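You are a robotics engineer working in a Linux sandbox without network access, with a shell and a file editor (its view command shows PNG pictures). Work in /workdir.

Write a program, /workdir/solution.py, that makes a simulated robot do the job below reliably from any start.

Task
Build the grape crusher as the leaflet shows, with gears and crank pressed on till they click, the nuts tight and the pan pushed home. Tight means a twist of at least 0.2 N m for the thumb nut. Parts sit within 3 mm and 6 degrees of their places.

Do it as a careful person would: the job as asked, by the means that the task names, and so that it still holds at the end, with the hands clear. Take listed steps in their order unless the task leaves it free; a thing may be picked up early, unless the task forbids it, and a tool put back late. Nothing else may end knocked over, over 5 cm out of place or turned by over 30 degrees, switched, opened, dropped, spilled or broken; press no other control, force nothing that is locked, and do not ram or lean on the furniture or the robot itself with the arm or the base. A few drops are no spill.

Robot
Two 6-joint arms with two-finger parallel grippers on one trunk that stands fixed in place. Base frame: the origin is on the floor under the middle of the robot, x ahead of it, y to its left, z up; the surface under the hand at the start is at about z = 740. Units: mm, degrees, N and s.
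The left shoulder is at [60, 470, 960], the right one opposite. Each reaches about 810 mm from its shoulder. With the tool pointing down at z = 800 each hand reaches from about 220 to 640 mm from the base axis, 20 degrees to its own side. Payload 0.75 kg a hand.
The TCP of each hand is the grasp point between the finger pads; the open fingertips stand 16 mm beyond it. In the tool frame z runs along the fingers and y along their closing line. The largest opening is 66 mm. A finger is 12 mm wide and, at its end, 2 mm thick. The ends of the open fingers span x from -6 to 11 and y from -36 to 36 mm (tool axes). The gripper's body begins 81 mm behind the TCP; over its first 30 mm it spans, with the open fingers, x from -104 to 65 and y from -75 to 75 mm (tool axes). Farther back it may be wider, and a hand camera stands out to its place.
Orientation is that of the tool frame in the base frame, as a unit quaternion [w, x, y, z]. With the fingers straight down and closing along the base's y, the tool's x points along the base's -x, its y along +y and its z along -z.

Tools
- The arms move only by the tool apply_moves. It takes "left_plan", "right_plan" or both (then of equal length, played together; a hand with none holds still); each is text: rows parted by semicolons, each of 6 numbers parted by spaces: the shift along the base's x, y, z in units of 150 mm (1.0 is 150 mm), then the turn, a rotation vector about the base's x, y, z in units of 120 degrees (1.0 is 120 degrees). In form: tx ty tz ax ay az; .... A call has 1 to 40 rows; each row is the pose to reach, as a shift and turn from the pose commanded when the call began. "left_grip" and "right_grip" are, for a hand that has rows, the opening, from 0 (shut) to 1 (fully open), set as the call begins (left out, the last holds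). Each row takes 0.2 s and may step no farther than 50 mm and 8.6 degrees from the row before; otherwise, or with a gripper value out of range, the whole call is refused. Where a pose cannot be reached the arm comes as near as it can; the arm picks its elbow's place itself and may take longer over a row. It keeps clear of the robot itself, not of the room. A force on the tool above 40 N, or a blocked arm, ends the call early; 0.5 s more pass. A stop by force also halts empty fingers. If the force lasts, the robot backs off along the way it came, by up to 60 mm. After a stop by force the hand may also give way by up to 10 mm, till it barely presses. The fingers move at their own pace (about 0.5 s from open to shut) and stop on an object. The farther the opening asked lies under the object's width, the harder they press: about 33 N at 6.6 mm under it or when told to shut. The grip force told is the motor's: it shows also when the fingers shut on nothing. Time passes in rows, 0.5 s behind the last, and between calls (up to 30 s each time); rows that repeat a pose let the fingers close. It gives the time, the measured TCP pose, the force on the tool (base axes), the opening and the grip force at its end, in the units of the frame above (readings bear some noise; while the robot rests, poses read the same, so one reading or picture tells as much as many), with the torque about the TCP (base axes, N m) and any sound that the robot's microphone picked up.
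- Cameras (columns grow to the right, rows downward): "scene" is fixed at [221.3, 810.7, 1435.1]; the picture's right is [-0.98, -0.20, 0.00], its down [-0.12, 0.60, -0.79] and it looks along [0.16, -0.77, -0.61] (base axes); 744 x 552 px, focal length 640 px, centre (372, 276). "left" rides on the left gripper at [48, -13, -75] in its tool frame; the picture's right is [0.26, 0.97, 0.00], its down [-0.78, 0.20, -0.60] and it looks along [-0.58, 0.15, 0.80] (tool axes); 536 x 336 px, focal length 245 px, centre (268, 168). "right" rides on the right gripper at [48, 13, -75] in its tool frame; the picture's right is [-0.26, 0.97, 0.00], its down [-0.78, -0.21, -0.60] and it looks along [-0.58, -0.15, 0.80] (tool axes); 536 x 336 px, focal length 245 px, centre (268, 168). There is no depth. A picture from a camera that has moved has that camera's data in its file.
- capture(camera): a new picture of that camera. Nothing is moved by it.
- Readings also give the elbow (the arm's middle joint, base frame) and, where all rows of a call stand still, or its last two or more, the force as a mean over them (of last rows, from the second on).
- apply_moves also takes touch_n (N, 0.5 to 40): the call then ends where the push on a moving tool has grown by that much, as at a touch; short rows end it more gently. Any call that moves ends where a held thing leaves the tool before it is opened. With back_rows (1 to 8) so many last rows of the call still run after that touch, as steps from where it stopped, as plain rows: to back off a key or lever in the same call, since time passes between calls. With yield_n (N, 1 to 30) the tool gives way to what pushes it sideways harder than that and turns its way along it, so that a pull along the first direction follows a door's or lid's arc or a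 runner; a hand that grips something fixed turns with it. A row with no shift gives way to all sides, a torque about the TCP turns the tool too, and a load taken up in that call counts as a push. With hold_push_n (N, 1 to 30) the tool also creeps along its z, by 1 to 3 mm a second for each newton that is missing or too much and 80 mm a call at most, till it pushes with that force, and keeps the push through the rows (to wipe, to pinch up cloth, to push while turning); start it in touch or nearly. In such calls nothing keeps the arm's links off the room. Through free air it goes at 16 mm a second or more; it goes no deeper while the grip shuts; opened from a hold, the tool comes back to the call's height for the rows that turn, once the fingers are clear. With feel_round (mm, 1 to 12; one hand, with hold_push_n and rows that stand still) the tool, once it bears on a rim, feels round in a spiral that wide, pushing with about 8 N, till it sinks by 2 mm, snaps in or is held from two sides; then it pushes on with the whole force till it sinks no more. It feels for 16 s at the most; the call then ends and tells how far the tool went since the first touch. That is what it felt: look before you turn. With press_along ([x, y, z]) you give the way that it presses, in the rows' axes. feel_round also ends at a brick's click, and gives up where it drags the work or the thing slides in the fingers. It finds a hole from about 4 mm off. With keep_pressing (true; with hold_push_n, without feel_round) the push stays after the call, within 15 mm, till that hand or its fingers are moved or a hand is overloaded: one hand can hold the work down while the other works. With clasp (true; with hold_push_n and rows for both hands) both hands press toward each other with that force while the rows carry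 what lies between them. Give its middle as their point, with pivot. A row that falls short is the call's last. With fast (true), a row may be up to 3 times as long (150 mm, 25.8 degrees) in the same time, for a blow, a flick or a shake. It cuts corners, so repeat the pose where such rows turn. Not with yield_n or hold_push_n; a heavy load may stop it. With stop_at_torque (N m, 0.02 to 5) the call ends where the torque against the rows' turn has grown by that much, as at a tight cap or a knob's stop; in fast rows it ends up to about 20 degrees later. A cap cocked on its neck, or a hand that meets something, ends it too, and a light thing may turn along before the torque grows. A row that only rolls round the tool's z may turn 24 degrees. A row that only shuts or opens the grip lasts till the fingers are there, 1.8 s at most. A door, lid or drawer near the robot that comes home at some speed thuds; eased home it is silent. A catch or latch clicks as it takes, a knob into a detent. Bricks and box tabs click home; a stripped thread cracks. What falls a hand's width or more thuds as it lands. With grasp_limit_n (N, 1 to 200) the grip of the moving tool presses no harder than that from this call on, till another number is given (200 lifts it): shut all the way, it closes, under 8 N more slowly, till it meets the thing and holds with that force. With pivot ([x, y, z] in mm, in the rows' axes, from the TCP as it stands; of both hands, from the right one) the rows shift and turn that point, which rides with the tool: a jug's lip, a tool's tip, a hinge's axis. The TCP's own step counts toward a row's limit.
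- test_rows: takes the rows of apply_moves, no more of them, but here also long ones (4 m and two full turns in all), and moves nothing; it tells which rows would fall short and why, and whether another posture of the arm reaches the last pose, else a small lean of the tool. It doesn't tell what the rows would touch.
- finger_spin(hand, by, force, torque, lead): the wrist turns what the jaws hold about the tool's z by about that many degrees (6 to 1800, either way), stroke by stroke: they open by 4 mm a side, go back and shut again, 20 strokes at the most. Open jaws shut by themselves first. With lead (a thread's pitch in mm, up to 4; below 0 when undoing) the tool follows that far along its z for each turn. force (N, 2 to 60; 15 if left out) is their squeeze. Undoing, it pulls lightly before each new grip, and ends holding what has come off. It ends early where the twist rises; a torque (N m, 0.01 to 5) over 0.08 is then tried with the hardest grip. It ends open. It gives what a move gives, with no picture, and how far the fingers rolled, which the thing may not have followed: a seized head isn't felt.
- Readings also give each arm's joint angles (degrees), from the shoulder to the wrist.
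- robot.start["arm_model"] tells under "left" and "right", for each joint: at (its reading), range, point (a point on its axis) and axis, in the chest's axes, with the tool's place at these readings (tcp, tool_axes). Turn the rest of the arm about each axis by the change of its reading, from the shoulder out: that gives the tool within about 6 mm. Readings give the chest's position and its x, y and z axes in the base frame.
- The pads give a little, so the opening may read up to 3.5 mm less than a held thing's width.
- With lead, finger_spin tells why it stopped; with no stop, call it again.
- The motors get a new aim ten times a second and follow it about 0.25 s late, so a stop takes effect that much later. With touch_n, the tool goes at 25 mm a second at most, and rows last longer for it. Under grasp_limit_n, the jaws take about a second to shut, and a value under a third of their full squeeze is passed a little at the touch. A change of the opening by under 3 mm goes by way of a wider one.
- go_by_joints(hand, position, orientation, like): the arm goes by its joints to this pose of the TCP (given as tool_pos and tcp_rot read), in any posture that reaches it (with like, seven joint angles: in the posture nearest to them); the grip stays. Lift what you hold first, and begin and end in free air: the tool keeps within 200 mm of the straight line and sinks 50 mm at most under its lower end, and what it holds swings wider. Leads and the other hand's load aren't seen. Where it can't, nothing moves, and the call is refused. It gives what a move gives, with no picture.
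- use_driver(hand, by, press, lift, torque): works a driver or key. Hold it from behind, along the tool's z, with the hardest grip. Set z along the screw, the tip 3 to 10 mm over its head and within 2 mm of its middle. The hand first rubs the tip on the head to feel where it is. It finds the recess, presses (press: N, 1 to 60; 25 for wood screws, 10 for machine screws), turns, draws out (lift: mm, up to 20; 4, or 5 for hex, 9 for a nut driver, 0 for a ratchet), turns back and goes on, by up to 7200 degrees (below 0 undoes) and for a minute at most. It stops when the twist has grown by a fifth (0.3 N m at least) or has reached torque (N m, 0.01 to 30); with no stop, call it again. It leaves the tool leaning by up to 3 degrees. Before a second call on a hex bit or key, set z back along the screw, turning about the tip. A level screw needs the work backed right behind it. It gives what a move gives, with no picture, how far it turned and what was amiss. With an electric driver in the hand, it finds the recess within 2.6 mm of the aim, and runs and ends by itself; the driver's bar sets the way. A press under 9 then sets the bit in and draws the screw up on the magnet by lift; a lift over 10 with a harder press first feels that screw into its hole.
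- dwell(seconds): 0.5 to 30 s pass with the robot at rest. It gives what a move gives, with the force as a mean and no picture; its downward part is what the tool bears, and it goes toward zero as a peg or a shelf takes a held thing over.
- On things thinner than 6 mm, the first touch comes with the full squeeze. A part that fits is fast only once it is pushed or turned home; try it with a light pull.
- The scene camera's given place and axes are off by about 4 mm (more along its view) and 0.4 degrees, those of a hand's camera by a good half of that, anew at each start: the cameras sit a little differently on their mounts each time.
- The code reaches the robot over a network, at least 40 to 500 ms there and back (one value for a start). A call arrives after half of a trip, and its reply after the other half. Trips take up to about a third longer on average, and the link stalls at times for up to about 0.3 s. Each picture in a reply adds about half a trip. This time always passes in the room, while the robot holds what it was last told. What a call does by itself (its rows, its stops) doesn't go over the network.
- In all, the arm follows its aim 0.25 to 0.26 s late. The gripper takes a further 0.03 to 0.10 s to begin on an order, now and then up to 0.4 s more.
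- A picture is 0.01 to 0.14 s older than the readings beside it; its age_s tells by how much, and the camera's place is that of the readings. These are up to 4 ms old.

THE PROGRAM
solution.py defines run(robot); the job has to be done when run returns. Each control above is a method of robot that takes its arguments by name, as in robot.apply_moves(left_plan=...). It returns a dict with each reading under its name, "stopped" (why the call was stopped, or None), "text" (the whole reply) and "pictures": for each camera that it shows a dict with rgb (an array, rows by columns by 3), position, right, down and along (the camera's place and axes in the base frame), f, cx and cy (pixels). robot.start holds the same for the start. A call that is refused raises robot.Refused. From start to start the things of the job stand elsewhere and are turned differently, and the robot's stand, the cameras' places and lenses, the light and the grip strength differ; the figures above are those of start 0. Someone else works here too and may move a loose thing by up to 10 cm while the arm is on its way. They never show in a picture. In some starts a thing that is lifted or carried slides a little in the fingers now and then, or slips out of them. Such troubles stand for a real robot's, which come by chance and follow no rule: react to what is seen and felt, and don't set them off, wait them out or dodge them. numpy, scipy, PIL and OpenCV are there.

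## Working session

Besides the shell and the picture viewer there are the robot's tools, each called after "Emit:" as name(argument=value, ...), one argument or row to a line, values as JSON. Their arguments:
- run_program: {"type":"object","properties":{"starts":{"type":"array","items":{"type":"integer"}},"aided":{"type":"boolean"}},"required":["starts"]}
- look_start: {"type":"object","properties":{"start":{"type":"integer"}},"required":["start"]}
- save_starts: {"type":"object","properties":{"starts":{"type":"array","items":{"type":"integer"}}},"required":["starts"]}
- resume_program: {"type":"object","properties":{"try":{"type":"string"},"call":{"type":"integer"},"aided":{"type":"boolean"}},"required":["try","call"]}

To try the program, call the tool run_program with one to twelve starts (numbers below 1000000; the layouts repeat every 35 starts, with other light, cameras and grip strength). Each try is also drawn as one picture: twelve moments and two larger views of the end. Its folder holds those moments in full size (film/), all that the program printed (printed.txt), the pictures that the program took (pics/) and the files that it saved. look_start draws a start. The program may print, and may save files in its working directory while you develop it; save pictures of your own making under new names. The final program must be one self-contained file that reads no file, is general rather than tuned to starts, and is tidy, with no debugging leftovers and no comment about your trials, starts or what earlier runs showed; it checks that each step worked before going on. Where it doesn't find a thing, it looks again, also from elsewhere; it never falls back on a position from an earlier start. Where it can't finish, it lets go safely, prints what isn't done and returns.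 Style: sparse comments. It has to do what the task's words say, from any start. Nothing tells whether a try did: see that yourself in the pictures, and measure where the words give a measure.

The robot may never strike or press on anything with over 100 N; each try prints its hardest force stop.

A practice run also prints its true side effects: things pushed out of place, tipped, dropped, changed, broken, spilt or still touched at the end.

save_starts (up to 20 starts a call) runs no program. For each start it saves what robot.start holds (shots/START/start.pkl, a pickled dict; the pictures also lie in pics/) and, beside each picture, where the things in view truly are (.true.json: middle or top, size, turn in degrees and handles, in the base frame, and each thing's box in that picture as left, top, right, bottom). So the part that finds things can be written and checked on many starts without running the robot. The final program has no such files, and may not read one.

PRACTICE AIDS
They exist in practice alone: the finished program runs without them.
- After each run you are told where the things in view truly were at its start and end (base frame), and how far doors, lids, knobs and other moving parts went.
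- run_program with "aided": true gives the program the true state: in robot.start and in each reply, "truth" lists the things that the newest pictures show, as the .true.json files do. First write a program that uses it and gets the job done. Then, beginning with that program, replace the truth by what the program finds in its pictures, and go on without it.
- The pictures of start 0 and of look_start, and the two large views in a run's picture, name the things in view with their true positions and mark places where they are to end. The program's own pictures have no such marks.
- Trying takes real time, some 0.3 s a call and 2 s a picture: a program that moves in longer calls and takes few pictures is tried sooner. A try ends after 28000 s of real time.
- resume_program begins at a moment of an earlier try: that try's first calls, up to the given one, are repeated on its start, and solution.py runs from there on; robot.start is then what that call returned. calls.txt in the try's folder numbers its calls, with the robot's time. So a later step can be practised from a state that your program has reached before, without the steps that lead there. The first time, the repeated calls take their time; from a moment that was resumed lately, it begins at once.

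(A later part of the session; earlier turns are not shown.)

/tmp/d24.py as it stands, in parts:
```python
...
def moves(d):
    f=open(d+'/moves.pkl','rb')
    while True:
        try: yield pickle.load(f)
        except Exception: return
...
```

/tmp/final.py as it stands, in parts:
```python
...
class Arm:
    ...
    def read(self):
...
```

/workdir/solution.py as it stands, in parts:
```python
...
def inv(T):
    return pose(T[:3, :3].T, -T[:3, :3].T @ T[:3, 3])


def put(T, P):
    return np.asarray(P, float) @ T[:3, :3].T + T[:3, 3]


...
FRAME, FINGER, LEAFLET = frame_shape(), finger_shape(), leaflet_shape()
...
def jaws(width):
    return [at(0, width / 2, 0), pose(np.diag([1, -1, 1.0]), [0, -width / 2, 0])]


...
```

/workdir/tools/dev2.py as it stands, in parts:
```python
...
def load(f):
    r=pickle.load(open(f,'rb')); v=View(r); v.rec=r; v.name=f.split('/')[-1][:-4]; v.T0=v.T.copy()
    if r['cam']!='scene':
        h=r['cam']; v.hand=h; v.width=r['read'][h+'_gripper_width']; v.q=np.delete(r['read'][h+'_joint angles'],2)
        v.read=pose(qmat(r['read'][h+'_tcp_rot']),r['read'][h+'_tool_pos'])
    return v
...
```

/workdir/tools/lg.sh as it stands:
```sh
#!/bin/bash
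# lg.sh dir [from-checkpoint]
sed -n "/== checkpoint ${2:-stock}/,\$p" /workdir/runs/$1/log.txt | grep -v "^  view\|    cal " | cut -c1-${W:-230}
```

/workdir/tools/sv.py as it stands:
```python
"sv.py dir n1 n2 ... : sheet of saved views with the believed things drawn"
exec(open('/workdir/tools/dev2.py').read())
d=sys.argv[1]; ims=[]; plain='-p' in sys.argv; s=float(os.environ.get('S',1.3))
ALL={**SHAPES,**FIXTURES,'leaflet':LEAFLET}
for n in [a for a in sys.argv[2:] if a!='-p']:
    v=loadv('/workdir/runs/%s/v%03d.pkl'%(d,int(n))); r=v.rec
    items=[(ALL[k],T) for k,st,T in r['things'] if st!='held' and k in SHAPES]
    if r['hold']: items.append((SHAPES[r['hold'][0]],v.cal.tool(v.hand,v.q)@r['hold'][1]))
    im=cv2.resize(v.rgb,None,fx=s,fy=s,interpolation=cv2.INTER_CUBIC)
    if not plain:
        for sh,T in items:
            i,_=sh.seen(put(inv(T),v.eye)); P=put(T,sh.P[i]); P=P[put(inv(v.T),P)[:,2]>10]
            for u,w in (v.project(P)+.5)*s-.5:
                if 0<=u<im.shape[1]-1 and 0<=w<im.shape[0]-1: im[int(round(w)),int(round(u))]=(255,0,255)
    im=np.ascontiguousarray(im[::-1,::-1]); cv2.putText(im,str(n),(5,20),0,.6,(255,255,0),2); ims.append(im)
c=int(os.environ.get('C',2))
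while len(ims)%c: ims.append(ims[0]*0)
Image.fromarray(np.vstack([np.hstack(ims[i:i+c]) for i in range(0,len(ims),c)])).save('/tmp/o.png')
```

```bash
cd /workdir && cat > /tmp/nl.py <<'E'
import sys,re
def show(s, ck, upto=999):
    L=open('runs/045_start%s/log.txt'%s).read().split('== checkpoint '+ck)[1].split('\n')
    out=[];turns=[]
    for l in L:
        l=re.sub(' +',' ',l)
        if l.startswith((' view',' cal ',' frame',' inspect',' peck from',' regain',' best_plan nut loose',' set_down',' hold')): 
            if l.startswith(' view'): v=l.split()[1]
            continue
        if l.startswith(' turn'):
            m=re.match(r' turn (\S+) w (\S+) by (\S+) tip (\[.*?\]) (\[.*?\]) (\[.*?\]) (.*?)(T\[.*)? t (\S+)$',l)
            tq=m.group(6).strip('[]').split()[2]; tip=[round(float(x)) for x in m.group(4).strip('[]').split()]
            turns.append('  z%s w%s by%d tip%s M%s %s %s'%(m.group(1)[:5],m.group(2)[:4],float(m.group(3)),tip,tq,'STOP' if m.group(7).strip() else '',m.group(8) or '')); continue
        if l.startswith(' found nut') and float(l.split()[2])>0.7 and turns: continue
        if turns: out+=(turns[:1]+['  ..%d'%(len(turns)-7)]+turns[-6:] if len(turns)>8 else turns); turns=[]
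        if l.startswith(' peck to'):
            m=re.match(r' peck to (\[.*?\]) left (\S+) seen (\[.*?\]) (\[.*?\]) ?(.*)',l); l=' peck v%s %s seen %s %s'%(v,m.group(1),m.group(3).strip('[] ').split()[3:],m.group(5))
        if l.startswith(' found'): l=' v'+v+l[:16]
        out.append(l[:120].replace("'",''))
    print('\n'.join(out[:upto]))
show(sys.argv[1],sys.argv[2],int(sys.argv[3]))
E
echo "### 106"; python /tmp/nl.py 106 nut2 62; echo "### 109";  python /tmp/nl.py 109 hopper 100
```

```text
### 106
 call 911 t 1901.50
 close_on nut width 24.70 of 25.80 miss [ 0.24 -0.21 -0.2 ] 
 best_plan nut held [ 313.28 -510.17 746.56] 0.05 [(start:r/w25/l19, goal:r/w25/l20)] 
 peck v192 [1.19 0.05 8.09] seen [1.22, -0.06, 7.82] T[-48, 81, 152] y-164 t3
 peck v193 [1.69 1.15 6.31] seen [1.71, 1.11, 6.18] T[-47, 82, 150] y-165 t5
 peck v194 [-0.29 1.74 6.18] seen [-0.22, 1.6, 6.5] T[-49, 83, 150] y-164 t5
 peck v195 [ 0.12 -0.06 6.23] seen [0.15, -0.2, 5.98] T[-49, 81, 150] y-165 t4
 peck v196 [ 0.63 -0.25 6.21] seen [0.31, -0.32, 6.32] T[-48, 81, 150] y-165 t6
 peck v197 [-0.39 1.03 6.38] seen [-0.13, 0.99, 6.45] T[-49, 82, 150] y-164 t6
 peck v198 [-1.44 -1.41 4.68] seen [-1.69, -1.27, 4.4] T[-50, 80, 149] y-165 t6
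 peck v199 [-1.96 -0.92 4.7 ] seen [-2.09, -1.03, 4.74] T[-51, 80, 149] y-164 t5
 peck v200 [-0.05 -0.33 6. ] seen [0.47, -0.15, 5.97] T[-48, 81, 150] y-164 t5
 peck v201 [1.69 1.65 6.25] seen [0.87, 1.46, 5.78] T[-47, 82, 151] y-164 t6
TROUBLE nut3 a nut does not go in
 best_plan nut held [ 313.28 -510.17 746.56] 3.86 [(start:r/w25/l22, table:r/w25/l23), (table:r/w25/l26, goal:r/w
 close_on nut width 23.30 of 25.80 miss [0.31 0.6 0.4 ] 
 best_plan nut held [ 354.4 -270.27 746.9 ] 0.08 [(start:r/w25/l26, goal:r/w25/l26)] 
 peck v209 [0.25 0.19 5.64] seen [-0.01, 0.11, 5.79] T[-49, 80, 149] y-174 t1
 peck v210 [-0.34 0.01 5.55] seen [-0.33, 0.08, 5.54] T[-49, 80, 149] y-174 t1
 peck v211 [-0.35 -0. 5.51] seen [-0.28, 0.38, 5.45] T[-49, 80, 149] y-175 t1
 peck v212 [0.37 0.1 6.03] seen [0.16, 0.08, 6.] T[-49, 80, 150] y-175 t1
 peck v213 [-0.07 0.06 5.96] seen [-0.03, 0.11, 6.02] T[-49, 80, 149] y-175 t2
 peck v214 [-0.72 0.13 5.1 ] seen [-0.68, 0.07, 5.06] T[-50, 80, 149] y-174 t2
 peck v215 [0.24 0.1 5.74] seen [0.22, 0.08, 5.92] T[-49, 80, 149] y-174 t2
 peck v216 [ 0.94 -0.44 6.54] seen [1.04, -0.25, 6.35] T[-48, 80, 150] y-174 t2
 peck v217 [ 0.91 -1.51 6.51] seen [0.71, -1.59, 6.65] T[-48, 78, 150] y-174 t2
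 peck v218 [ 1.09 -0.57 6.46] seen [1.15, -0.51, 6.28] T[-48, 79, 150] y-174 t2
TROUBLE nut3 a nut does not go in
 best_plan nut held [ 354.4 -270.27 746.9 ] 3.38 [(start:r/w25/l25, table:r/w25/l25), (table:r/w25/l8, goal:r/w25
 close_on nut width 24.60 of 25.80 miss [-0.53 -0.74 -1.12] 
 best_plan nut held [ 354.3 -269.32 746.87] 0.14 [(start:r/w25/l8, goal:r/w25/l8)] 
 STOP apply_moves stopped in row 11 (right hand): the held thing left the tool; the commanded pose is now the measured o
TROUBLE nut3 the right arm was stopped on its way: stopped in row 11 (right hand): the held thing left the tool; the com
 ! see_hold fails, width 0.10
 close_on nut width 25.00 of 25.80 miss [ 1.08 0.01 -0.27] 
 best_plan nut held [ 545.17 -585.02 749.06] 0.41 [(start:r/w25/l38, goal:r/w25/l17)] 
 peck v232 [ 0.99 -0.06 6.92] seen [0.85, 0.15, 6.92] T[-48, 79, 150] y-111 t1
 peck v233 [-0.2 0.76 6.96] seen [-0.04, 0.87, 6.91] T[-49, 80, 150] y-111 t1
 peck v234 [-2.38 0.08 1.45] seen [-2.02, -0.07, 1.57] T[-51, 80, 144] y-111 t1
 stroke right 7.50 -30.00 36 0
 v237 found nut 0.88 
  z141.3 w23.2 by37 tip[0, -1, -2] M0.1  T[-51, 80, 142] y-144 t0
  ..51
  z138.0 w23.3 by37 tip[2, -4, -2] M0.06  T[-53, 79, 136] y39 t0
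  z138.0 w23.1 by37 tip[2, -4, -1] M0.07  T[-53, 79, 136] y-5 t0
  z138.0 w23.1 by37 tip[2, -4, -2] M0.11  T[-53, 79, 136] y-51 t0
  z138.0 w23.1 by37 tip[2, -5, 1] M0.14  T[-53, 79, 136] y-96 t0
  z136.6 w24.3 by37 tip[1, -4, 0] M0.41  T[-53, 79, 136] y-132 t0
  z136.8 w23.6 by37 tip[5, -6, -2] M0.37  T[-53, 79, 136] y-134 t0
 screwed
== checkpoint nut3 call 1318 t 2647.10
 close_on nut width 24.90 of 25.80 miss [ 1.02 0.13 -0.85] 
 best_plan nut held [ 395.42 -221.62 742.14] 0.00 [(start:r/w25/l1, goal:r/w25/l1)] 
 peck v252 [1.86 0.77 2.75] seen [1.41, 0.72, 3.15] T[-46, -80, 150] y16 t179
 stroke right 142.50 15.00 20 0
 v255 found nut 0.25 
TROUBLE nut4 the fingers did not close on a nut as they should
 stroke right 142.50 60.00 16 180
 v257 found nut 0.21 
TROUBLE nut4 the fingers did not close on a nut as they should
 stroke right 150.00 67.50 36 180
 v259 found nut 0.36 
### 109Traceback (most recent call last):
  File "/tmp/nl.py", line 21, in <module>
    show(sys.argv[1],sys.argv[2],int(sys.argv[3]))
    ~~~~^^^^^^^^^^^^^^^^^^^^^^^^^^^^^^^^^^^^^^^^^^
  File "/tmp/nl.py", line 12, in show
    tq=m.group(6).strip('[]').split()[2]; tip=[round(float(x)) for x in m.group(4).strip('[]').split()]
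       ^^^^^^^
AttributeError: 'NoneType' object has no attribute 'group'
```

```bash
cd /workdir && sed -i 's/(T\\\[.\*)? t (\\S+)\$/(T\\[.*)? ?t (\\S+)$/' /tmp/nl.py && sed -i "s/m=re.match(r' turn \(.*\)',l)$/m=re.match(r' turn \1',l.replace('] t ',']  t '))/" /tmp/nl.py; echo "### 109";  python /tmp/nl.py 109 hopper 90 | grep -v close_on; echo "### 116"; python /tmp/nl.py 116 nut2 50 | grep -v close_on
```

```text
### 109
 call 544 t 887.10
 best_plan nut held [ 362.3 -151.26 746.94] 0.54 [(start:l/w25/l31, goal:l/w25/l32)] 
 peck v141 [1.04 0.55 6.56] seen [1.33, -0.02, 6.38] T[44, 76, 149] y1 t1
 peck v142 [ 0.24 -0.22 -0.69] seen [0.04, 0.18, -0.76] T[43, 76, 142] y4 t0
 stroke left 337.50 300.00 36 0
 v145 found nut 0.88 
  z141.2 w23.6 by37 tip[2, -3, -1] M0.07  T[43, 76, 142] y-37 t0 
  ..59
  z135.3 w25.0 by37 tip[2, -2, -2] M0.22  T[44, 76, 136] y-23 t0 
  z135.3 w24.8 by37 tip[2, -3, 0] M0.27  T[44, 76, 136] y-23 t0 
  z135.3 w24.9 by36 tip[1, -2, -3] M0.26  T[44, 76, 136] y-23 t0 
  z135.3 w24.8 by37 tip[1, -2, -3] M0.21  T[44, 76, 136] y-23 t0 
  z135.3 w24.6 by36 tip[1, -2, -2] M0.29  T[44, 76, 136] y-24 t0 
  z135.3 w24.6 by37 tip[1, -2, -2] M0.29  T[44, 76, 136] y-24 t0 
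 screwed
== checkpoint nut1 call 803 t 1401.30
 best_plan nut held [ 557.86 -175.97 746.19] 0.10 [(start:r/w25/l28, goal:r/w25/l28)] 
 peck v161 [2.24 2.38 5.46] seen [1.69, 2.35, 5.67] 
 peck v162 [0.73 0.76 4.07] seen [0.78, 0.79, 4.07] 
 peck v163 [ 0.33 0.11 -1.06] seen [0.58, 0.24, -1.23] 
 stroke right 97.50 15.00 36 0
 v166 found nut 0.86 
  z141.0 w25.3 by82 tip[2, 0, -2] M0.09  
  ..26
  z135.3 w24.6 by82 tip[2, 0, -1] M0.14  
  z135.3 w24.9 by82 tip[5, 0, -1] M0.09  
  z135.3 w25.0 by82 tip[5, 0, -1] M0.11  
  z135.3 w23.5 by82 tip[11, 1, 0] M0.12  
  z135.3 w23.3 by82 tip[11, 0, 0] M0.14  
  z136.4 w19.5 by82 tip[13, -3, 1] M0.2  
 v175 found nut 0.33 
  z135.4 w21.0 by36 tip[6, 8, -2] M0.37  
 screwed
== checkpoint nut2 call 971 t 1823.90
 best_plan nut held [ 707.28 -308.67 746.33] 0.72 [(start:r/w25/l33, goal:r/w25/l33)] 
 peck v182 [1.61 1.8 7.49] seen [0.66, 1.68, 7.48] T[-56, 77, 150] y-95 t1
 peck v183 [1.38 0.63 7.4 ] seen [1.17, -0.45, 6.96] T[-55, 76, 150] y-96 t2
 peck v184 [1.02 1.84 8.32] seen [1.16, 2.83, 8.72] T[-55, 79, 151] y-96 t3
 peck v185 [0.93 0.79 7.24] seen [1.08, 1.14, 7.45] T[-55, 77, 150] y-95 t2
 peck v186 [0.74 0.56 7.47] seen [0.64, 0.25, 7.4] T[-55, 76, 150] y-95 t2
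 peck v187 [0.16 0.98 7.24] seen [-0.05, 0.6, 7.14] T[-56, 77, 150] y-96 t2
 peck v188 [ 2.03 -0.51 5.86] seen [2.47, 0.18, 5.53] T[-55, 76, 149] y-96 t8
 peck v189 [1.28 0.8 6.22] seen [1.34, 0.65, 5.92] T[-56, 76, 150] y-96 t9
 peck v190 [ 1.26 -1.98 -0.53] seen [0.68, -2.18, -0.28] T[-56, 74, 143] y-97 t8
 stroke left 345.00 262.50 24 0
 v193 found nut 0.83 
  z140.1 w23.5 by82 tip[-1, -1, -2] M0.11  T[-57, 73, 142] y-167 t0 
  z140.1 w23.3 by82 tip[-1, -4, 0] M0.08  T[-57, 73, 141] y105 t0 
  z140.1 w23.2 by82 tip[-1, -3, -3] M0.08  T[-57, 73, 141] y16 t0 
  z140.1 w23.1 by82 tip[-2, -5, -2] M0.13  T[-57, 73, 141] y-74 t0 
 v194 found nut 0.25 
  z139.1 w23.3 by82 tip[-2, -5, 0] M0.1  T[-58, 73, 141] y-163 t0 
  z139.1 w23.6 by82 tip[-2, -4, -2] M0.07  T[-58, 73, 140] y105 t0 
  z139.1 w23.2 by82 tip[-2, -5, -1] M0.09  T[-58, 73, 140] y14 t0 
  z139.1 w23.4 by82 tip[-3, -6, -1] M0.11  T[-58, 73, 140] y-75 t0 
 v195 found nut 0.26 
  z138.1 w23.4 by82 tip[-3, -6, -1] M0.11  T[-59, 72, 140] y-165 t0 
  z138.1 w23.6 by82 tip[-3, -6, -2] M0.11  T[-59, 72, 139] y105 t0 
  z138.1 w23.5 by82 tip[-4, -6, -1] M0.11  T[-59, 72, 139] y14 t0 
  z138.1 w23.3 by82 tip[-4, -6, -1] M0.11  T[-59, 72, 139] y-76 t0 
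 v196 found nut 0.27 
  z137.1 w23.2 by82 tip[-4, -6, -1] M0.07  T[-60, 72, 139] y-166 t0 
  z137.1 w23.6 by82 tip[-4, -7, 0] M0.14  T[-60, 72, 138] y104 t0 
  z137.1 w23.5 by82 tip[-5, -8, -1] M0.09  T[-60, 72, 138] y13 t0 
  z137.1 w23.5 by82 tip[-5, -8, -2] M0.13  T[-60, 71, 138] y-76 t0 
 v197 found nut 0.18 
  z136.1 w23.7 by82 tip[-5, -7, -1] M0.08  T[-61, 71, 138] y-164 t0 
  z136.1 w23.9 by82 tip[-5, -7, -2] M0.09  T[-61, 71, 137] y108 t0 
  z136.1 w25.0 by82 tip[-6, -9, -1] M0.08  T[-61, 71, 137] y44 t0 
  z136.1 w23.5 by82 tip[-6, -7, -1] M0.08  T[-62, 71, 137] y14 t0 
 v198 found nut 0.14 
  z135.3 w25.1 by82 tip[-8, -9, -2] M0.07  T[-62, 71, 137] y-49 t0 
  z135.3 w23.3 by82 tip[-8, -11, -1] M0.1  T[-62, 71, 137] y-119 t0 
  z135.3 w23.4 by82 tip[-8, -9, -1] M0.04  T[-62, 71, 137] y-167 t0 
  z135.3 w23.6 by82 tip[-8, -8, -2] M0.08  T[-63, 70, 137] y148 t0 
 v199 found nut 0.12 
  z135.3 w23.4 by82 tip[-8, -8, -1] M0.07  T[-63, 70, 136] y103 t0 
  z135.3 w23.5 by82 tip[-9, -11, -1] M0.09  T[-63, 70, 136] y58 t0 
  z135.3 w23.3 by82 tip[-9, -11, -2] M0.06  T[-63, 70, 136] y13 t0 
  z135.3 w23.4 by82 tip[-9, -12, 0] M0.12  T[-63, 70, 136] y-34 t0 
 v200 found nut 0.18 
  z135.3 w23.4 by82 tip[-9, -11, -1] M0.12  T[-64, 70, 136] y-77 t0 
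 STOP apply_moves stopped in row 12 (left hand): the torque grew by the amount asked; the commanded pose is now the meas
  z135.3 w23.8 by75 tip[-8, -10, -1] M-0.15 STOP T[-64, 70, 136] y-112 t0 
 v201 found nut 0.21 
TROUBLE nut3 the fingers did not close on a nut as they should
 stroke left 7.50 -120.00 36 0
### 116
 call 1523 t 2728.20
 best_plan nut held [ 383.65 -286.5 749.59] 0.33 [(start:r/w25/l102, goal:r/w25/l53)] 
 peck v220 [0.72 0.7 6.11] seen [0.74, 1.18, 5.36] T[-52, 77, 150] y-165 t1
 peck v221 [1.02 0.53 4.65] seen [0.66, 0.24, 4.53] T[-52, 76, 149] y-165 t3
 peck v222 [1.5 0.76 9.89] seen [1.66, 0.6, 10.12] T[-51, 76, 154] y-164 t3
 peck v223 [-0.77 -1.26 -2.12] seen [-0.26, -0.42, -0.81] T[-54, 75, 142] y-164 t0
 stroke left 360.00 277.50 32 0
 v226 found nut 0.87 
  z141.9 w23.1 by82 tip[-1, -3, -2] M0.07  T[-54, 75, 142] y119 t0 
  ..27
  z136.0 w23.6 by82 tip[-1, -3, -2] M-0.01  T[-54, 75, 136] y161 t0 
  z136.0 w23.4 by82 tip[-2, -1, -2] M-0.04  T[-54, 75, 136] y161 t0 
  z136.0 w23.5 by82 tip[-1, -3, -2] M-0.06  T[-54, 75, 136] y160 t0 
  z136.0 w23.8 by82 tip[-1, -2, -2] M0.01  T[-54, 75, 136] y160 t0 
  z136.0 w23.5 by82 tip[-1, -4, -2] M0.02  T[-54, 75, 136] y160 t0 
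  z136.0 w23.7 by82 tip[-2, -2, -3] M-0.03  T[-54, 75, 136] y159 t0 
 STOP apply_moves stopped in row 3 (left hand): the torque grew by the amount asked; the commanded pose is now the measu
  z136.0 w23.7 by1 tip[0, 0, -1] M-0.02 STOP T[-54, 75, 136] y159 t0 
  z135.3 w23.5 by37 tip[-2, 0, -3] M-0.09  T[-54, 75, 136] y159 t0 
  z135.3 w22.8 by81 tip[-1, 6, 0] M0.19  T[-54, 75, 136] y158 t0 
 STOP apply_moves stopped in row 10 (left hand): the torque grew by the amount asked; the commanded pose is now the meas
  z135.3 w23.7 by49 tip[-1, 0, -2] M0.15 STOP T[-54, 75, 136] y157 t0 
  z135.9 w24.1 by36 tip[-2, -1, -1] M-0.06  T[-54, 75, 136] y157 t0 
 STOP apply_moves stopped in row 4 (left hand): the torque grew by the amount asked; the commanded pose is now the measu
  z135.9 w23.5 by2 tip[0, 0, -1] M-0.14 STOP T[-54, 75, 136] y157 t0 
  z135.4 w24.0 by37 tip[1, -2, -3] M-0.04  T[-54, 75, 136] y157 t0 
  z135.4 w24.2 by82 tip[-1, -2, -3] M0.03  T[-54, 75, 136] y157 t0 
 STOP apply_moves stopped in row 10 (left hand): the torque grew by the amount asked; the commanded pose is now the meas
  z135.4 w24.1 by50 tip[1, -3, -1] M0.08 STOP T[-54, 75, 136] y156 t0 
  z135.9 w24.3 by36 tip[-1, -1, -2] M0.01  T[-54, 75, 136] y156 t0 
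  z135.9 w24.3 by81 tip[-1, -5, 0] M0.02  T[-54, 75, 136] y156 t0 
  z135.9 w18.3 by80 tip[-6, -15, 0] M0.47  T[-61, 82, 136] y156 t0 
 v239 found nut 0.36 
  z135.3 w21.6 by35 tip[7, -6, -1] M0.47  T[-60, 81, 136] y155 t0 
 screwed
== checkpoint nut3 call 1758 t 3239.40
 best_plan nut held [ 579.19 -486.86 746.89] 0.11 [(start:r/w25/l7, goal:r/w25/l8)] 
 peck v246 [ 0.65 -0.25 0.38] seen [0.26, -0.74, 0.63] 
 stroke right 105.00 22.50 16 0
 v249 found nut 0.45 
TROUBLE nut4 the fingers did not close on a nut as they should
 stroke right 112.50 30.00 4 0
 v251 found nut 0.52 
TROUBLE nut4 the fingers did not close on a nut as they should
 stroke right 112.50 30.00 32 0
 v253 found nut 0.48 
TROUBLE nut4 the fingers did not close on a nut as they should
 stroke right 112.50 75.00 28 180
```

```bash
cd /workdir && sed -n 1,58p src/e_calib.py; sed -n '/def regain/,$p' src/k_hand.py; sed -n '/def lose/,/^    def [a-z_]*(self.*:$/p' src/k_hand.py src/i_loose.py | head -30
```

```text
# ---------------------------------------------------------------- where the hands and cameras truly are

def nominal_mount(h):
    s = SIDE[h]
    along = unit([-0.577, -0.1527 * s, 0.8024])
    right = unit(np.cross(along, Z))
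    return pose(np.array([right, np.cross(along, right), along]).T, [47.75, 12.7 * s, -75.3])


class Calibration:
    """Joint offsets, sag, bases and camera mounts, and the fixtures' places, fitted to all that was seen."""

    ARM = np.r_[1.5, 1.5, 1.5, 3, 3, 3, 0.7, 0.7, 0.7, 0.7, 0.1, 0.1, 0.1, 2.5, 2.5, 2.5, 0.2, 0.2, 0.2, 1.5, 1.5, 2.5]
    AT = {'left': 0, 'right': 22, 'frame': 44, 'roller board': 47, 'hopper board': 50}

    def __init__(self):
        self.reset()

    def reset(self):
        self.cov = np.diag(np.r_[self.ARM, self.ARM, 30, 30, 4, np.tile([2.5, 2.5, 0.8], 2)] ** 2)
        self.x = np.zeros(len(self.cov))
        self.base = {h: nominal_mount(h) for h in SIDE}
        self.seen, self.prior = [], (self.x, self.cov)

    def loosen(self, name, shift, turn):
        """Allows for a fixture having been moved since it was last seen."""
        k = self.AT[name] + np.arange(3)
        self.cov = self.cov.copy()
        self.cov[k, k] += np.square([shift, shift, turn])
        self.seen, self.prior = [], (self.x, self.cov)

    def offsets(self, h, q, x):
        a = x[self.AT[h]:]
        return a[:6] + np.r_[0, a[6:10], 0] * leverage(h, q)

    def stand(self, h, x):
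        d = x[self.AT[h] + 10:self.AT[h] + 16]
        return shifted(about(shoulder(h), rmat(d[:3])), d[3:])

    def tool(self, h, q, x=None):
        x = self.x if x is None else x
        return self.stand(h, x) @ fk(h, q + self.offsets(h, q, x))

    def roughly(self, h, T):
        a = self.x[self.AT[h]:]
        return ik(h, inv(self.stand(h, self.x)) @ T) - a[:6] - np.r_[0, 0.9 * a[6:8], 0, 0, 0]

    def joints(self, h, T):
        """The readings at which the tool truly is at T."""
        q = ik(h, inv(self.stand(h, self.x)) @ T)
        if not np.isfinite(q).all():
            raise Trouble('a pose is out of reach')
        return q - self.offsets(h, q - self.offsets(h, q, self.x), self.x)

    def mount(self, h, x=None):
        d = (self.x if x is None else x)[self.AT[h] + 16:self.AT[h] + 22]
    def regain(self):
        """After a trouble, gets the hands into free air and finds what has gone astray."""
        for arm in self.arms.values():
            if arm.bound is not None and (arm.inside is not None or norm(gap(arm.T, arm.bound)[3:]) > 15):
                self.shunned.append((arm.h, arm.bound))
            arm.bound = None
            if arm.held and not self.see_hold(arm, self.snap(arm)):
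                self.forget(arm.held, arm.T)
            if arm.inside is not None and arm.held:
                self.lift(arm)
            elif arm.inside is not None:
                arm.grip(min(max(arm.opening, arm.width + 8), 66))
                self.draw_back(arm)
        if self.stocked:
            self.recover(self.lost_at)
    def lose(self, thing, where):
        self.forget(thing, where)
        raise Trouble('a %s has gone astray' % thing.kind)

    def refit(self, thing, view, doubt=1.5):
```

```bash
cd /workdir && cat > /tmp/ws.py <<'E'
import pickle,re,glob,numpy as np
free=[];stuck=[]
for d in sorted(glob.glob('runs/045_start*')):
    f=open(d+'/moves.pkl','rb');M=[]
    while True:
        try:M.append(pickle.load(f))
        except Exception: break
    S=[(i,m) for i,m in enumerate(M) if 'stop_at_torque' in m['k'] and 15<m['width']<28]
    L=[l for l in open(d+'/log.txt') if l.startswith('    turn')]
    if len(S)!=len(L): print(d,len(S),len(L)); continue
    py=None
    for (i,m),l in zip(S,L):
        t=re.search(r'T\[(-?\d+), (-?\d+), (\d+)\] y(-?\d+)',l); by=float(l.split('by')[1].split()[0])
        y=int(t.group(4)) if t else None
        if y is not None and py is not None and m['k']['stop_at_torque']==0.25 and by>30:
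            dy=(py-y)%360; dy=dy-360 if dy>300 else dy
            row=(M[i-1]['width'],m['width'],by,dy,m['M'][2],bool(m['stop']),M[i-1]['M'][2])
            (stuck if dy<6 else free if dy>by-12 else []).append(row)
        py=y
free=np.array(free);stuck=np.array(stuck)
for n,a in(('free',free),('stuck',stuck)):
    print(n,len(a),'dw pct',np.percentile(a[:,1]-a[:,0],[0,1,5,25,50,75,95,99,100]).round(2),'\n  w0',np.percentile(a[:,0],[0,5,25,50,75,95,100]),'w1',np.percentile(a[:,1],[0,5,25,50,75,95,100]),'\n  M',np.percentile(a[:,4],[0,5,25,50,75,95,100]).round(2),'stop',a[:,5].mean())
print(free[np.argsort(free[:,0]-free[:,1])[:12]].round(2))
print(np.histogram(free[:,0],np.arange(22.5,27,0.25))[0]);print(np.histogram(free[:,1],np.arange(22.5,27,0.25))[0])
E
python /tmp/ws.py; grep -n "nut" src/b_models.py src/j_plan.py src/i_loose.py src/k_hand.py | cut -c1-220
```

```text
free 371 dw pct [-1.5  -1.33 -1.1  -0.7  -0.3   0.    0.1   0.5   0.9 ] 
  w0 [23.  23.2 23.7 24.1 24.4 25.  25.3] w1 [22.9 23.1 23.2 23.4 24.3 25.  25.3] 
  M [-0.17  0.03  0.05  0.07  0.09  0.12  0.41] stop 0.013477088948787063
stuck 208 dw pct [-7.4  -5.94 -2.26 -0.3   0.4   0.7   1.06  1.3   1.5 ] 
  w0 [18.4 23.2 23.6 24.  24.3 25.1 25.5] w1 [16.2   21.405 23.6   24.5   24.7   25.    25.3  ] 
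  M [-0.34 -0.04  0.1   0.15  0.22  0.42  0.52] stop 0.019230769230769232
[[ 2.390e+01  2.480e+01  3.693e+01  2.700e+01  2.000e-01  0.000e+00
   6.000e-02]
 [ 2.350e+01  2.440e+01  3.675e+01  2.700e+01  3.400e-01  0.000e+00
   1.000e-02]
 [ 2.420e+01  2.500e+01  3.675e+01  2.600e+01  2.400e-01  0.000e+00
  -2.000e-02]
 [ 2.380e+01  2.430e+01  3.731e+01  3.600e+01  4.100e-01  0.000e+00
  -4.000e-02]
 [ 2.400e+01  2.450e+01  8.126e+01  7.200e+01  2.800e-01  0.000e+00
  -2.000e-02]
 [ 2.310e+01  2.340e+01  8.250e+01  9.000e+01  5.000e-02  0.000e+00
  -6.000e-02]
 [ 2.440e+01  2.460e+01  3.693e+01  3.600e+01  9.000e-02  0.000e+00
  -1.100e-01]
 [ 2.350e+01  2.370e+01  3.712e+01  3.600e+01  8.000e-02  0.000e+00
  -5.000e-02]
 [ 2.370e+01  2.390e+01  3.693e+01  3.900e+01  3.200e-01  0.000e+00
   3.000e-02]
 [ 2.480e+01  2.500e+01  3.712e+01  3.800e+01  1.000e-01  0.000e+00
  -1.100e-01]
 [ 2.450e+01  2.470e+01  3.618e+01  3.500e+01  5.000e-02  0.000e+00
   4.000e-02]
 [ 2.320e+01  2.330e+01  8.250e+01  9.000e+01  5.000e-02  0.000e+00
  -4.000e-02]]
[ 0  0 26 36 35 43 88 51 37 28 26  1  0  0  0  0  0]
[  0   2 103  90  55  10  16  16  31  22  25   1   0   0   0   0   0]
src/b_models.py:92:def nut_shape():
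src/b_models.py:100:SHAPES = {'pan': pan_shape(), 'hopper': hopper_shape(), 'block': block_shape(), 'bar': bar_shape(), 'nut': nut_shape(),
src/j_plan.py:26:    if kind == 'nut':
src/j_plan.py:49:    axis, step = {'nut': (Z, 15), 'pan': (Z, 360), 'crank': (Z, 360), 'short roller': (X, 6), 'long roller': (X, 6),
src/j_plan.py:111:        sides = enumerate(SIDES_UP[thing.kind][:{'block': 4, 'nut': 3}.get(thing.kind, 1)])
src/j_plan.py:159:        if twisted and thing.state == 'loose' and not thing.anchor and thing.kind in ('block', 'bar', 'nut'):
src/i_loose.py:6:COUNT = {**dict.fromkeys(SHAPES, 1), 'bar': 2, 'nut': 4, 'block': 4}
src/i_loose.py:7:ALIKE = [(k,) for k in SHAPES if k not in ('nut', 'block')] + [('nut', 'block')]
src/i_loose.py:8:NEAR = {**dict.fromkeys(SHAPES, 190), 'hopper': 270, 'pan': 240, 'bar': 225, 'nut': 150, 'block': 150}
src/i_loose.py:10:            'block': [(Z, 180), (-Z, 180), (X, 360), (Y, 360)], 'nut': [(Z, 1), (-Z, 1), (X, 360), (unit([-5, 0, 6.4]), 360)],
src/i_loose.py:13:OUTLINE = {**dict.fromkeys(SHAPES, 400), 'hopper': 1000, 'pan': 650, 'bar': 820, 'block': 190, 'nut': 140, 'crank': 260}
src/i_loose.py:14:FOOT = {'hopper': ((57, 90), 30), 'pan': ((50, 45), 30), 'bar': ((7, 88), 14), 'nut': ((11, 11), 18), 'crank': ((16, 16), 30),
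src/i_loose.py:25:    if kind in ('nut', 'yellow gear'):
src/i_loose.py:40:    n = 220 if kind == 'nut' else 110
src/i_loose.py:132:                reach, yaw = 7 if kind == 'nut' else 30 if kind == 'pan' else 24, rvec(T[:3, :3])[2] if kind == 'bar' else None
```

```bash
cd /workdir && W=170 tools/lg.sh 045_start119 bar2 | grep -v "peck from\|regain\|inspect" | sed 's/  */ /g' | head -48
```

```text
== checkpoint bar2 call 389 t 721.50
 best_plan yellow gear loose [ 515.77 -352.07 795.3 ] 2.40 [('start:r/w45/l51', 'goal:r/w45/l50')] 
 close_on yellow gear width 44.70 of 45.40 miss [ 2.81 -0.25 -1.88] 
 off peg 23.67 0.79 [-4.13 1.67 -0.89]
 best_plan yellow gear held [ 510.83 -349.43 794.29] 4.59 [('start:r/w45/l51', 'goal:r/w45/l50')] 
 peck to [2.06 1.15 0. ] left -2.06 seen [-0.05 -0.09 0.09 1.93 0.78 -0.23] [-3.6 -6.5 0.9] T[-66, 16, 100] y-90 t90
 slide 0 1.07 [-3.6 -6.5 0.9] T[-66, 16, 100] y-90 t90
 push (5, 0, -1.2) [-0.29 0.07 0.13 -0.15 0.73 -0.25] [-9.8 -4.5 4.1] 0
 push (8, 0, -2) [-0.55 0.26 0.36 0.12 1.04 -0.28] [-15.2 -10.2 5. ] 0
 push (8, -4, 0) [-0.89 0.41 0.59 0.22 1.13 0.02] [-16.5 -6. 3.2] 0
 push (8, 4, -2) [-1.03 0.79 0.73 0.43 1.37 -0.21] [-14.3 -9.1 4.9] 0
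 push (11, 0, -3) [-1.04 0.89 0.62 0.61 1.43 -0.15] [-15.6 -2.8 7.3] 0
 push (11, -3, 2) [-1.11 1.04 0.68 0.62 1.61 0.06] [-18.9 -7. 1. ] 0
TROUBLE yellow the yellow gear does not click
 best_plan yellow gear held [ 510.83 -349.43 794.29] 16.07 [('start:r/w45/l51', 'goal:r/w45/l52')] 
 peck to [-4.69 2.36 0.29] left 4.69 seen [ 0.08 0.41 -0.15 -5.12 2.3 0. ] [ -8.4 -10.6 1.9] T[-73, 17, 101] y-90 t90
 peck to [ 1.44 0.22 -0.67] left -1.44 seen [-0.17 0.05 0.31 1.71 0.34 -0.63] [-3.6 -7.6 1.1] T[-66, 15, 100] y-90 t90
 slide 0 1.29 [-3.6 -7.6 1.1] T[-66, 15, 100] y-90 t90
 push (5, 0, -1.2) [-0.35 -0.21 0.51 0.11 0.21 -0.81] [-7.8 -3.6 3.2] 0
 push (8, 0, -2) [-0.47 -0.31 0.71 0.35 0.5 -0.79] [-13.8 -4.9 5.6] 0
 push (8, -4, 0) [-0.86 -0.24 0.78 0.41 0.43 -0.61] [-15.3 -6. 2.8] 0
 push (8, 4, -2) [-0.73 -0.21 0.95 0.43 1.04 -0.9 ] [-10.6 -4.5 4.8] 0
 push (11, 0, -3) [-0.71 -0.24 0.99 0.5 1.26 -0.9 ] [-18.5 -8.4 6. ] 0
 push (11, -3, 2) [-0.65 -0.23 0.9 0.5 1.3 -0.79] [-16.3 1.2 0.7] 0
TROUBLE yellow the yellow gear does not click
 best_plan yellow gear held [ 510.83 -349.43 794.29] 18.65 [('start:r/w45/l51', 'goal:r/w45/l50')] 
 peck to [-4.74 2.31 -0.83] left 4.74 seen [-0.11 0.33 0.21 -5.28 1.36 -0.8 ] [ -7.8 -10.8 4.3] T[-73, 17, 100] y-90 t90
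 rub from 4.88 to [ 0.68 -2.01 0.7 ] [-2.3 -3.9 0.4] T[-67, 13, 101] y-90 t91
 peck to [ 0.66 -2.01 0.69] left -0.66 seen [ 0.1 -0.35 -0.22 0.64 -1.9 0.92] [-2.3 -3.9 0.4] T[-67, 13, 101] y-90 t91
 slide 0 1.92 [-1.2 -2.5 2.4] T[-67, 14, 100] y-91 t91
 push (5, 0, -1.2) [-0.61 -0.42 -0.67 -0.53 -0.61 -0.07] [-10.1 -7.3 5.2] 0
 push (8, 0, -2) [-0.64 -0.45 -0.57 -0.3 -0.38 -0.11] [-14.5 -6.4 6. ] 0
 push (8, -4, 0) [-0.96 -0.35 -0.45 -0.2 -0.41 0.11] [-13.6 0.2 3.3] 0
 push (8, 4, -2) [-1.08 -0.33 -0.15 -0.24 0.92 -0.3 ] [-13.5 -9.2 4.8] 0
 push (11, 0, -3) [-1.07 -0.35 -0.09 0.18 1.26 -0.2 ] [-16.6 -4.3 7.9] 0
 push (11, -3, 2) [-1.49 -0.17 -0.05 0.1 1.35 0.12] [-19.3 -6.5 -0.2] 0
TROUBLE yellow the yellow gear does not click
 best_plan yellow gear held [ 510.83 -349.43 794.29] 19.01 [('start:r/w45/l51', 'goal:r/w45/l53')] 
 peck to [-5.66 2.2 -0.26] left 5.66 seen [-0.13 0.1 0.31 -5.2 2.21 -0.71] [ -7.6 -10. 1.2] T[-73, 17, 100] y-90 t90
 rub from 5.94 to [ 0.06 -1.43 1.19] [-1.6 -4.6 1.1] T[-68, 13, 101] y-90 t91
 frame [-0.25 -0.52 0.02 2.07 -1.26 1.03]
 peck to [ 0.05 -1.43 1.18] left -0.05 seen [-0.1 -0.18 -0.12 -0.92 -1.41 0.13] [-1.6 -4.6 1.1] T[-69, 14, 101] y-90 t91
 slide 0 2.26 [-3.9 -9.2 1.5] T[-66, 14, 100] y-90 t91
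 push (5, 0, -1.2) [-0.08 0.19 0.11 -0.56 -0.78 -0.81] [-3.9 4.2 4.3] 0
 push (8, 0, -2) [-0.18 0.13 0.4 -0.29 -0.43 -0.92] [-13. -6.6 2.7] 0
 push (8, -4, 0) [-0.31 0.27 0.45 -0.19 -0.37 -0.83] [-12.1 4.1 3.4] 0
 push (8, 4, -2) [-0.49 0.39 0.63 -0.13 0.36 -1.23] [-14. -12.7 4.6] 0
 push (11, 0, -3) [-0.51 0.26 0.67 0.09 0.75 -1.19] [-17.2 -6. 6.9] 0
```

```bash
cd /workdir && W=170 tools/lg.sh 045_start112 bar2 | sed '/checkpoint yellow/q' | grep -v "peck from\|regain\|inspect\|(8, \|(5, " | sed 's/  */ /g' | head -40; for s in 122 110 137 133 107; do W=170 tools/lg.sh 045_start$s bar2 | sed '/checkpoint yellow/q' | grep "slide\|push" | tail -3| sed 's/  */ /g'; done; sed -n '/checkpoint bar2/,/TROUBLE/p' runs/045_start119/log.txt | grep "view" | tr '\n' ' '; sed -n '/def gear_shape/,/^def crank/p;/def nut_shape/,/^SHAPES/p;/def roller_shape/,/^def /p' src/b_models.py
```

```text
== checkpoint bar2 call 428 t 722.00
 best_plan yellow gear loose [ 496.32 -430.86 795.3 ] 2.43 [('start:r/w45/l52', 'goal:r/w45/l33')] 
 close_on yellow gear width 44.10 of 45.40 miss [1.67 0.26 1.83] 
 off peg 26.13 0.83 [-0.3 -0.35 -0.4 ]
 best_plan yellow gear held [ 495.57 -430.88 794.73] 3.14 [('start:r/w45/l31', 'goal:r/w45/l29')] 
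 peck to [ 2.68 -0.18 0.23] left -2.68 seen [-0.03 -0.08 -0.13 2.41 -0.12 -0.17] [-4. -5.3 -0.1] T[-66, 21, 101] y-90 t90
 slide 0 0.59 [-4. -5.3 -0.1] T[-66, 21, 101] y-90 t90
 push (11, 0, -3) [-0.26 0.5 -0.72 1.35 0.81 -0.6 ] [-16.7 -3.1 5.2] 0
 push (11, -3, 2) [-0.27 0.6 -0.74 1.33 0.63 -0.51] [-19.5 -4.2 -0.2] 0
TROUBLE yellow the yellow gear does not click
 best_plan yellow gear held [ 495.57 -430.88 794.73] 14.39 [('start:r/w45/l31', 'goal:r/w45/l35')] 
 peck to [2.15 0.36 0.36] left -2.15 seen [ 0.08 0.1 -0.13 1.84 0.13 -0.62] [-4.4 -5.5 1.8] T[-66, 21, 100] y-90 t90
 slide 0 1.16 [-4.4 -5.5 1.8] T[-66, 21, 100] y-90 t90
 push (11, 0, -3) [-0.52 1.08 -0.88 1.27 0.51 -0.53] [-18.9 -7. 4.8] 0
 push (11, -3, 2) [-0.53 1.38 -1.05 1.22 0.28 -0.4 ] [-16.7 -2.2 -1.8] 0
TROUBLE yellow the yellow gear does not click
 best_plan yellow gear held [ 495.57 -430.88 794.73] 16.06 [('start:r/w45/l31', 'goal:r/w45/l28')] 
 peck to [-6.39 2.13 0.56] left 6.39 seen [ 0. 0.2 0.24 -6.4 1.99 0.98] [-3.7 -1.7 0.2] T[-75, 24, 101] y-90 t89
 rub from 5.00 to [ 1.33 -1.84 1.86] [-2.9 -3.4 0.2] T[-67, 20, 102] y-90 t90
 peck to [ 1.32 -1.84 1.87] left -1.32 seen [ 0.25 -0.5 -0.48 1.46 -1.88 1.46] [-2.9 -3.4 0.2] T[-67, 20, 102] y-90 t90
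 slide 0 0.35 [-0.5 0.3 1.3] T[-65, 21, 100] y-90 t90
 push (11, 0, -3) [ 0.12 -0.21 -0.64 1.31 0.23 -0.44] [-17.1 -3.3 6. ] 0
 push (11, -3, 2) [-0.13 -0.11 -0.61 1.29 -0.02 -0.23] [-19.1 -3.2 -1.2] 0
TROUBLE yellow the yellow gear does not click
 best_plan yellow gear held [ 495.57 -430.88 794.73] 16.26 [('start:r/w45/l31', 'goal:r/w45/l42')] 
 peck to [-4.33 2.18 -0.66] left 4.33 seen [-0.41 0.43 -0.08 -5.09 2.41 -0.68] [-9.9 -9.3 3.1] T[-73, 23, 99] y-90 t90
 rub from 6.20 to [-0.22 -1.08 1.29] [-4.2 -5.4 -0.3] T[-68, 19, 101] y-90 t91
 peck to [-0.22 -1.08 1.29] left 0.22 seen [ 0.31 -1.13 0.32 -0.41 -1.55 0.36] [-4.2 -5.4 -0.3] T[-68, 19, 101] y-90 t91
 slide 0 3.05 [-0.3 0.4 1.7] T[-68, 20, 100] y-90 t91
 TEXT 521 heard: snap
 found yellow gear 0.80 543 [-0.83 0.82 0.26 0.26 -0.65 -0.1 ]
== checkpoint yellow call 525 t 866.80
 slide 0 1.01 [-3.5 -7.4 1.1] T[-66, 21, 101] y-90 t91
 push (5, 0, -1.2) [-0.31 0.17 -0.01 1.61 -0.39 -0.45] [-8. -6.8 1.1] 1
 slide 0 3.68 [ 0. -1. 2.] T[-67, 21, 100] y-90 t90
 push (5, 0, -1.2) [ 0.94 -0.28 -0.53 0.95 -1.48 0.38] [-4.8 -1.5 1.1] 0
 push (8, 0, -2) [ 1.15 -0.17 -0.47 1.84 -1.21 0.12] [-11.1 -2.4 1.2] 1
 slide 0 1.44 [-3.5 -6.1 0.4] T[-59, 15, 100] y-90 t91
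 push (5, 0, -1.2) [-0.39 -0.38 -0.05 1.1 -1.3 0.92] [-8.3 -6.3 2.5] 1
 slide 0 1.49 [-1.5 -4. 1.3] T[-65, 15, 100] y-90 t90
 push (5, 0, -1.2) [-0.06 -0.28 -0.3 0.87 -0.13 -0.3 ] [-8. -8. 3.5] 1
 slide 0 -0.13 [-3.6 -5.5 1.3] T[-65, 22, 101] y-90 t91
 push (5, 0, -1.2) [ 0.52 0.32 -0. 1.3 0.18 0.21] [-8.6 -4.3 2.7] 1
  view 104 right t 733.20 call 392   view 105 right t 743.80 call 399   view 106 right t 751.00 call 401   view 107 right t 753.30 call 403   view 108 right t 763.40 call 411 def roller_shape(tip, radius):
    o = np.zeros(3)
    return Shape([cyl(0, o, 19.6, -39.6, 39.6, 32), cyl(0, o, 5, -60.3, 60, 16), cyl(0, o, radius, -tip, -60.3, 16)], 3)


def bar_shape():
def gear_shape(bore):
    tooth = prism([(16.8, 2.9), (21, 1.7), (23.4, 0.8), (23.4, -0.8), (21, -1.7), (16.8, -2.9)], 0, -5.35, 5.35)
    S = [cyl(0, np.zeros(3), 17.8, -5.35, 5.35)] + [tooth @ rot(X, 30 * k).T for k in range(12)]
    return Shape(S, 2.5, [(ring(0, s * 5.35 * X, bore, 16), s * X) for s in (-1, 1)])


def crank_shape():
def nut_shape():
    o = np.zeros(3)
    return Shape([cyl(2, o, 12.9, -3, 8), cyl(2, o, 6.5, -8, -3, 16)], 2, [(ring(2, s * 8 * Z, 3, 12), s * Z) for s in (-1, 1)])


STUDS = list(itertools.product((50, -50), (80, -80)))
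FRAME, FINGER, LEAFLET = frame_shape(), finger_shape(), leaflet_shape()
FIXTURES = {'frame': FRAME, 'roller board': roller_board_shape(), 'hopper board': hopper_board_shape()}
SHAPES = {'pan': pan_shape(), 'hopper': hopper_shape(), 'block': block_shape(), 'bar': bar_shape(), 'nut': nut_shape(),
```

```bash
cd /workdir && S=1.6 C=2 python tools/sv.py 045_start119 107 108 -p >/dev/null; cat > /tmp/e9.py <<'E'
import sys; sys.path.insert(0,'/workdir'); sys.path.insert(0,'/workdir/tools')
import pickle, numpy as np
import os; os.chdir('/tmp')
from solution import *
for run,n in (('045_start119',108),('045_start112',None),('045_start122',None),('045_start110',None)):
    import re
    if n is None:
        t=open('/workdir/runs/%s/log.txt'%run).read().split('checkpoint bar2')[1].split('slide 0')[0]; n=int(re.findall(r'view (\d+)',t)[-1])
    v=pickle.load(open('/workdir/runs/%s/v%03d.pkl'%(run,n),'rb'))
    H=v['hold'][1]
    # fingers in gear frame
    F=[put(inv(H)@L, FINGER.solids[0]) for L in jaws(45.4)]
    print(run,n,[ (f[:,0].max().round(1), f[f[:,0].argmax()].round(1)) for f in F], np.round(inv(H)[:3,3],1))
E
python /tmp/e9.py; sed -n 1,62p src/j_plan.py
```

```text
045_start119 108 [(np.float64(8.2), array([  8.2, -22. ,  -5.6])), (np.float64(8.7), array([ 8.7, 22.8,  6.6]))] [-9.2 -1.   4. ]
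045_start112 116 [(np.float64(7.7), array([  7.7, -23.3,  -5.1])), (np.float64(7.4), array([ 7.4, 21.6,  6.7]))] [-7.4 -2.8 10.7]
045_start122 122 [(np.float64(6.2), array([  6.2, -22.1,  -4.6])), (np.float64(6.4), array([ 6.4, 22.6,  8.2]))] [-11.3  -1.4   5.4]
045_start110 146 [(np.float64(6.9), array([  6.9, -22.9,  -6.6])), (np.float64(6.9), array([ 6.9, 22. ,  5.1]))] [-8.1 -2.4  9.2]


# ---------------------------------------------------------------- grasps, and plans that chain them

STAND_OFF = 42.0
LANDMARKS = lattice([-56, 50], [-90, -45, 0, 45, 90], [10, 60, 115])


def fan(point, closing, approach, leans, depth, width, cost=0.0):
    """Grasps that close along one line, leaning about it, with the fingertips this far beyond a point."""
    grasps = []
    for lean, y in itertools.product(leans, (closing, -closing)):
        z = rot(closing, lean) @ approach
        R = np.array([np.cross(y, z), y, z]).T
        grasps.append((pose(R, point + z * depth - R @ TIP), width, cost))
    return grasps


def grasps_of(kind):
    o = np.zeros(3)
    if kind == 'block':
        high = sum((fan([x, 0, 5 * math.sin(math.radians(a)) - 0.8], Y, -Z, [a], 0, 27.8, c) for a in range(24, 61, 6) for x, c in ((-7, 1), (-3.5, 1.6))), [])
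        shallow = fan(o, X, -Z, range(42, 67, 4), -2.5, 18, 3) + fan(o, Y, -Z, range(42, 67, 4), -2, 27.8, 4)
        return (fan(o, X, -Z, range(0, 181, 6), 4.5, 18) + fan(o, Y, -Z, range(0, 181, 10), 5, 27.8, 1.0)
                + high + shallow + fan(9.5 * Y, Z, X, range(0, 360, 15), 5, 16.6, 1.5))
    if kind == 'nut':
        return fan(2.5 * Z, Y, -Z, range(0, 181, 9), 4, 25.8)
    if kind == 'bar':
        spots = [(y * Y + 4.75 * Z, abs(y) / 50) for y in (0, 20, -20, 44, -44, 60, -60)]
        return sum((fan(p, X, -Z, range(0, 66, 6), 4.5, 14, c) + fan(p, X, Z, range(0, 61, 15), 2.3, 14, c)
                    + fan(p, Z, X, range(-60, 61, 15), 4, 8.5, c) for p, c in spots), fan([0, 21, -6.5], Y, Z, range(-60, 61, 10), 2, 19.3, 3))
    if kind.endswith('roller'):
        return sum((fan(x * X, Y, -Z, range(-50, 21, 10), 5, 39.2, abs(x) / 20) for x in (0, -12)), [])
    if kind.endswith('gear'):
        ways = o, rot(X, 15) @ Y, rot(X, 15) @ -Z
        return [(G, w, c + 2 * (1 - G[0, 2])) for G, w, c in fan(*ways, range(-90, 1, 10), 3, 45.4) + fan(*ways, range(-80, -59, 5), 0, 45.4, 1)]
    if kind == 'crank':
        grasps = fan(o, Y, -Z, range(-80, 1, 10), 5, 21.2) + fan(o, Y, -Z, range(-60, 1, 20), 1.5, 21.2, 2)
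        return [(pose(rot(X, a)) @ G, w, c + (a / 70) ** 2) for a in range(-48, 49, 12) for G, w, c in grasps]
    if kind == 'pan':
        walls = (fan([-48.8, y, z], X, -Z, range(-50, 51, 10), 7, 2) for y, z in ((-24, 12), (0, 16.5), (24, 12)))
        return sum(walls, fan(-62 * X, Y, -Z, range(-70, -9, 10), 4, 16, 3.5))
    return (fan([0, 41, 36], unit([0, 46.1, -8.9]), -unit([0, 8.9, 46.1]), range(-60, 61, 10), 7, 1.7)
            + fan([44.1, 0, 36], unit([46.1, 0, -6.2]), -unit([6.2, 0, 46.1]), range(-60, 61, 10), 7, 1.7))


def spins(kind):
    """The turns that leave a part as it is."""
    axis, step = {'nut': (Z, 15), 'pan': (Z, 360), 'crank': (Z, 360), 'short roller': (X, 6), 'long roller': (X, 6),
                  'yellow gear': (X, 30), 'red gear': (X, 30)}.get(kind, (Z, 180))
    return np.array([pose(rot(axis, a)) for a in range(0, 360, step)])


def usable(kind, G, width):
    """Whether a grasp leaves the rest of the hand clear of the part."""
    finger, body = HANDS['left']
    shape = SHAPES[kind]
    return apart(body, G, shape, np.eye(4), 9) > 8 and min(apart(finger, G @ L, shape, np.eye(4), 2) for L in jaws(width + 6)) > 1.5


class Station:
    """A pose at which a part may be taken or left; way leads out of it. A twisted grasp turns the part as it shuts."""
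```

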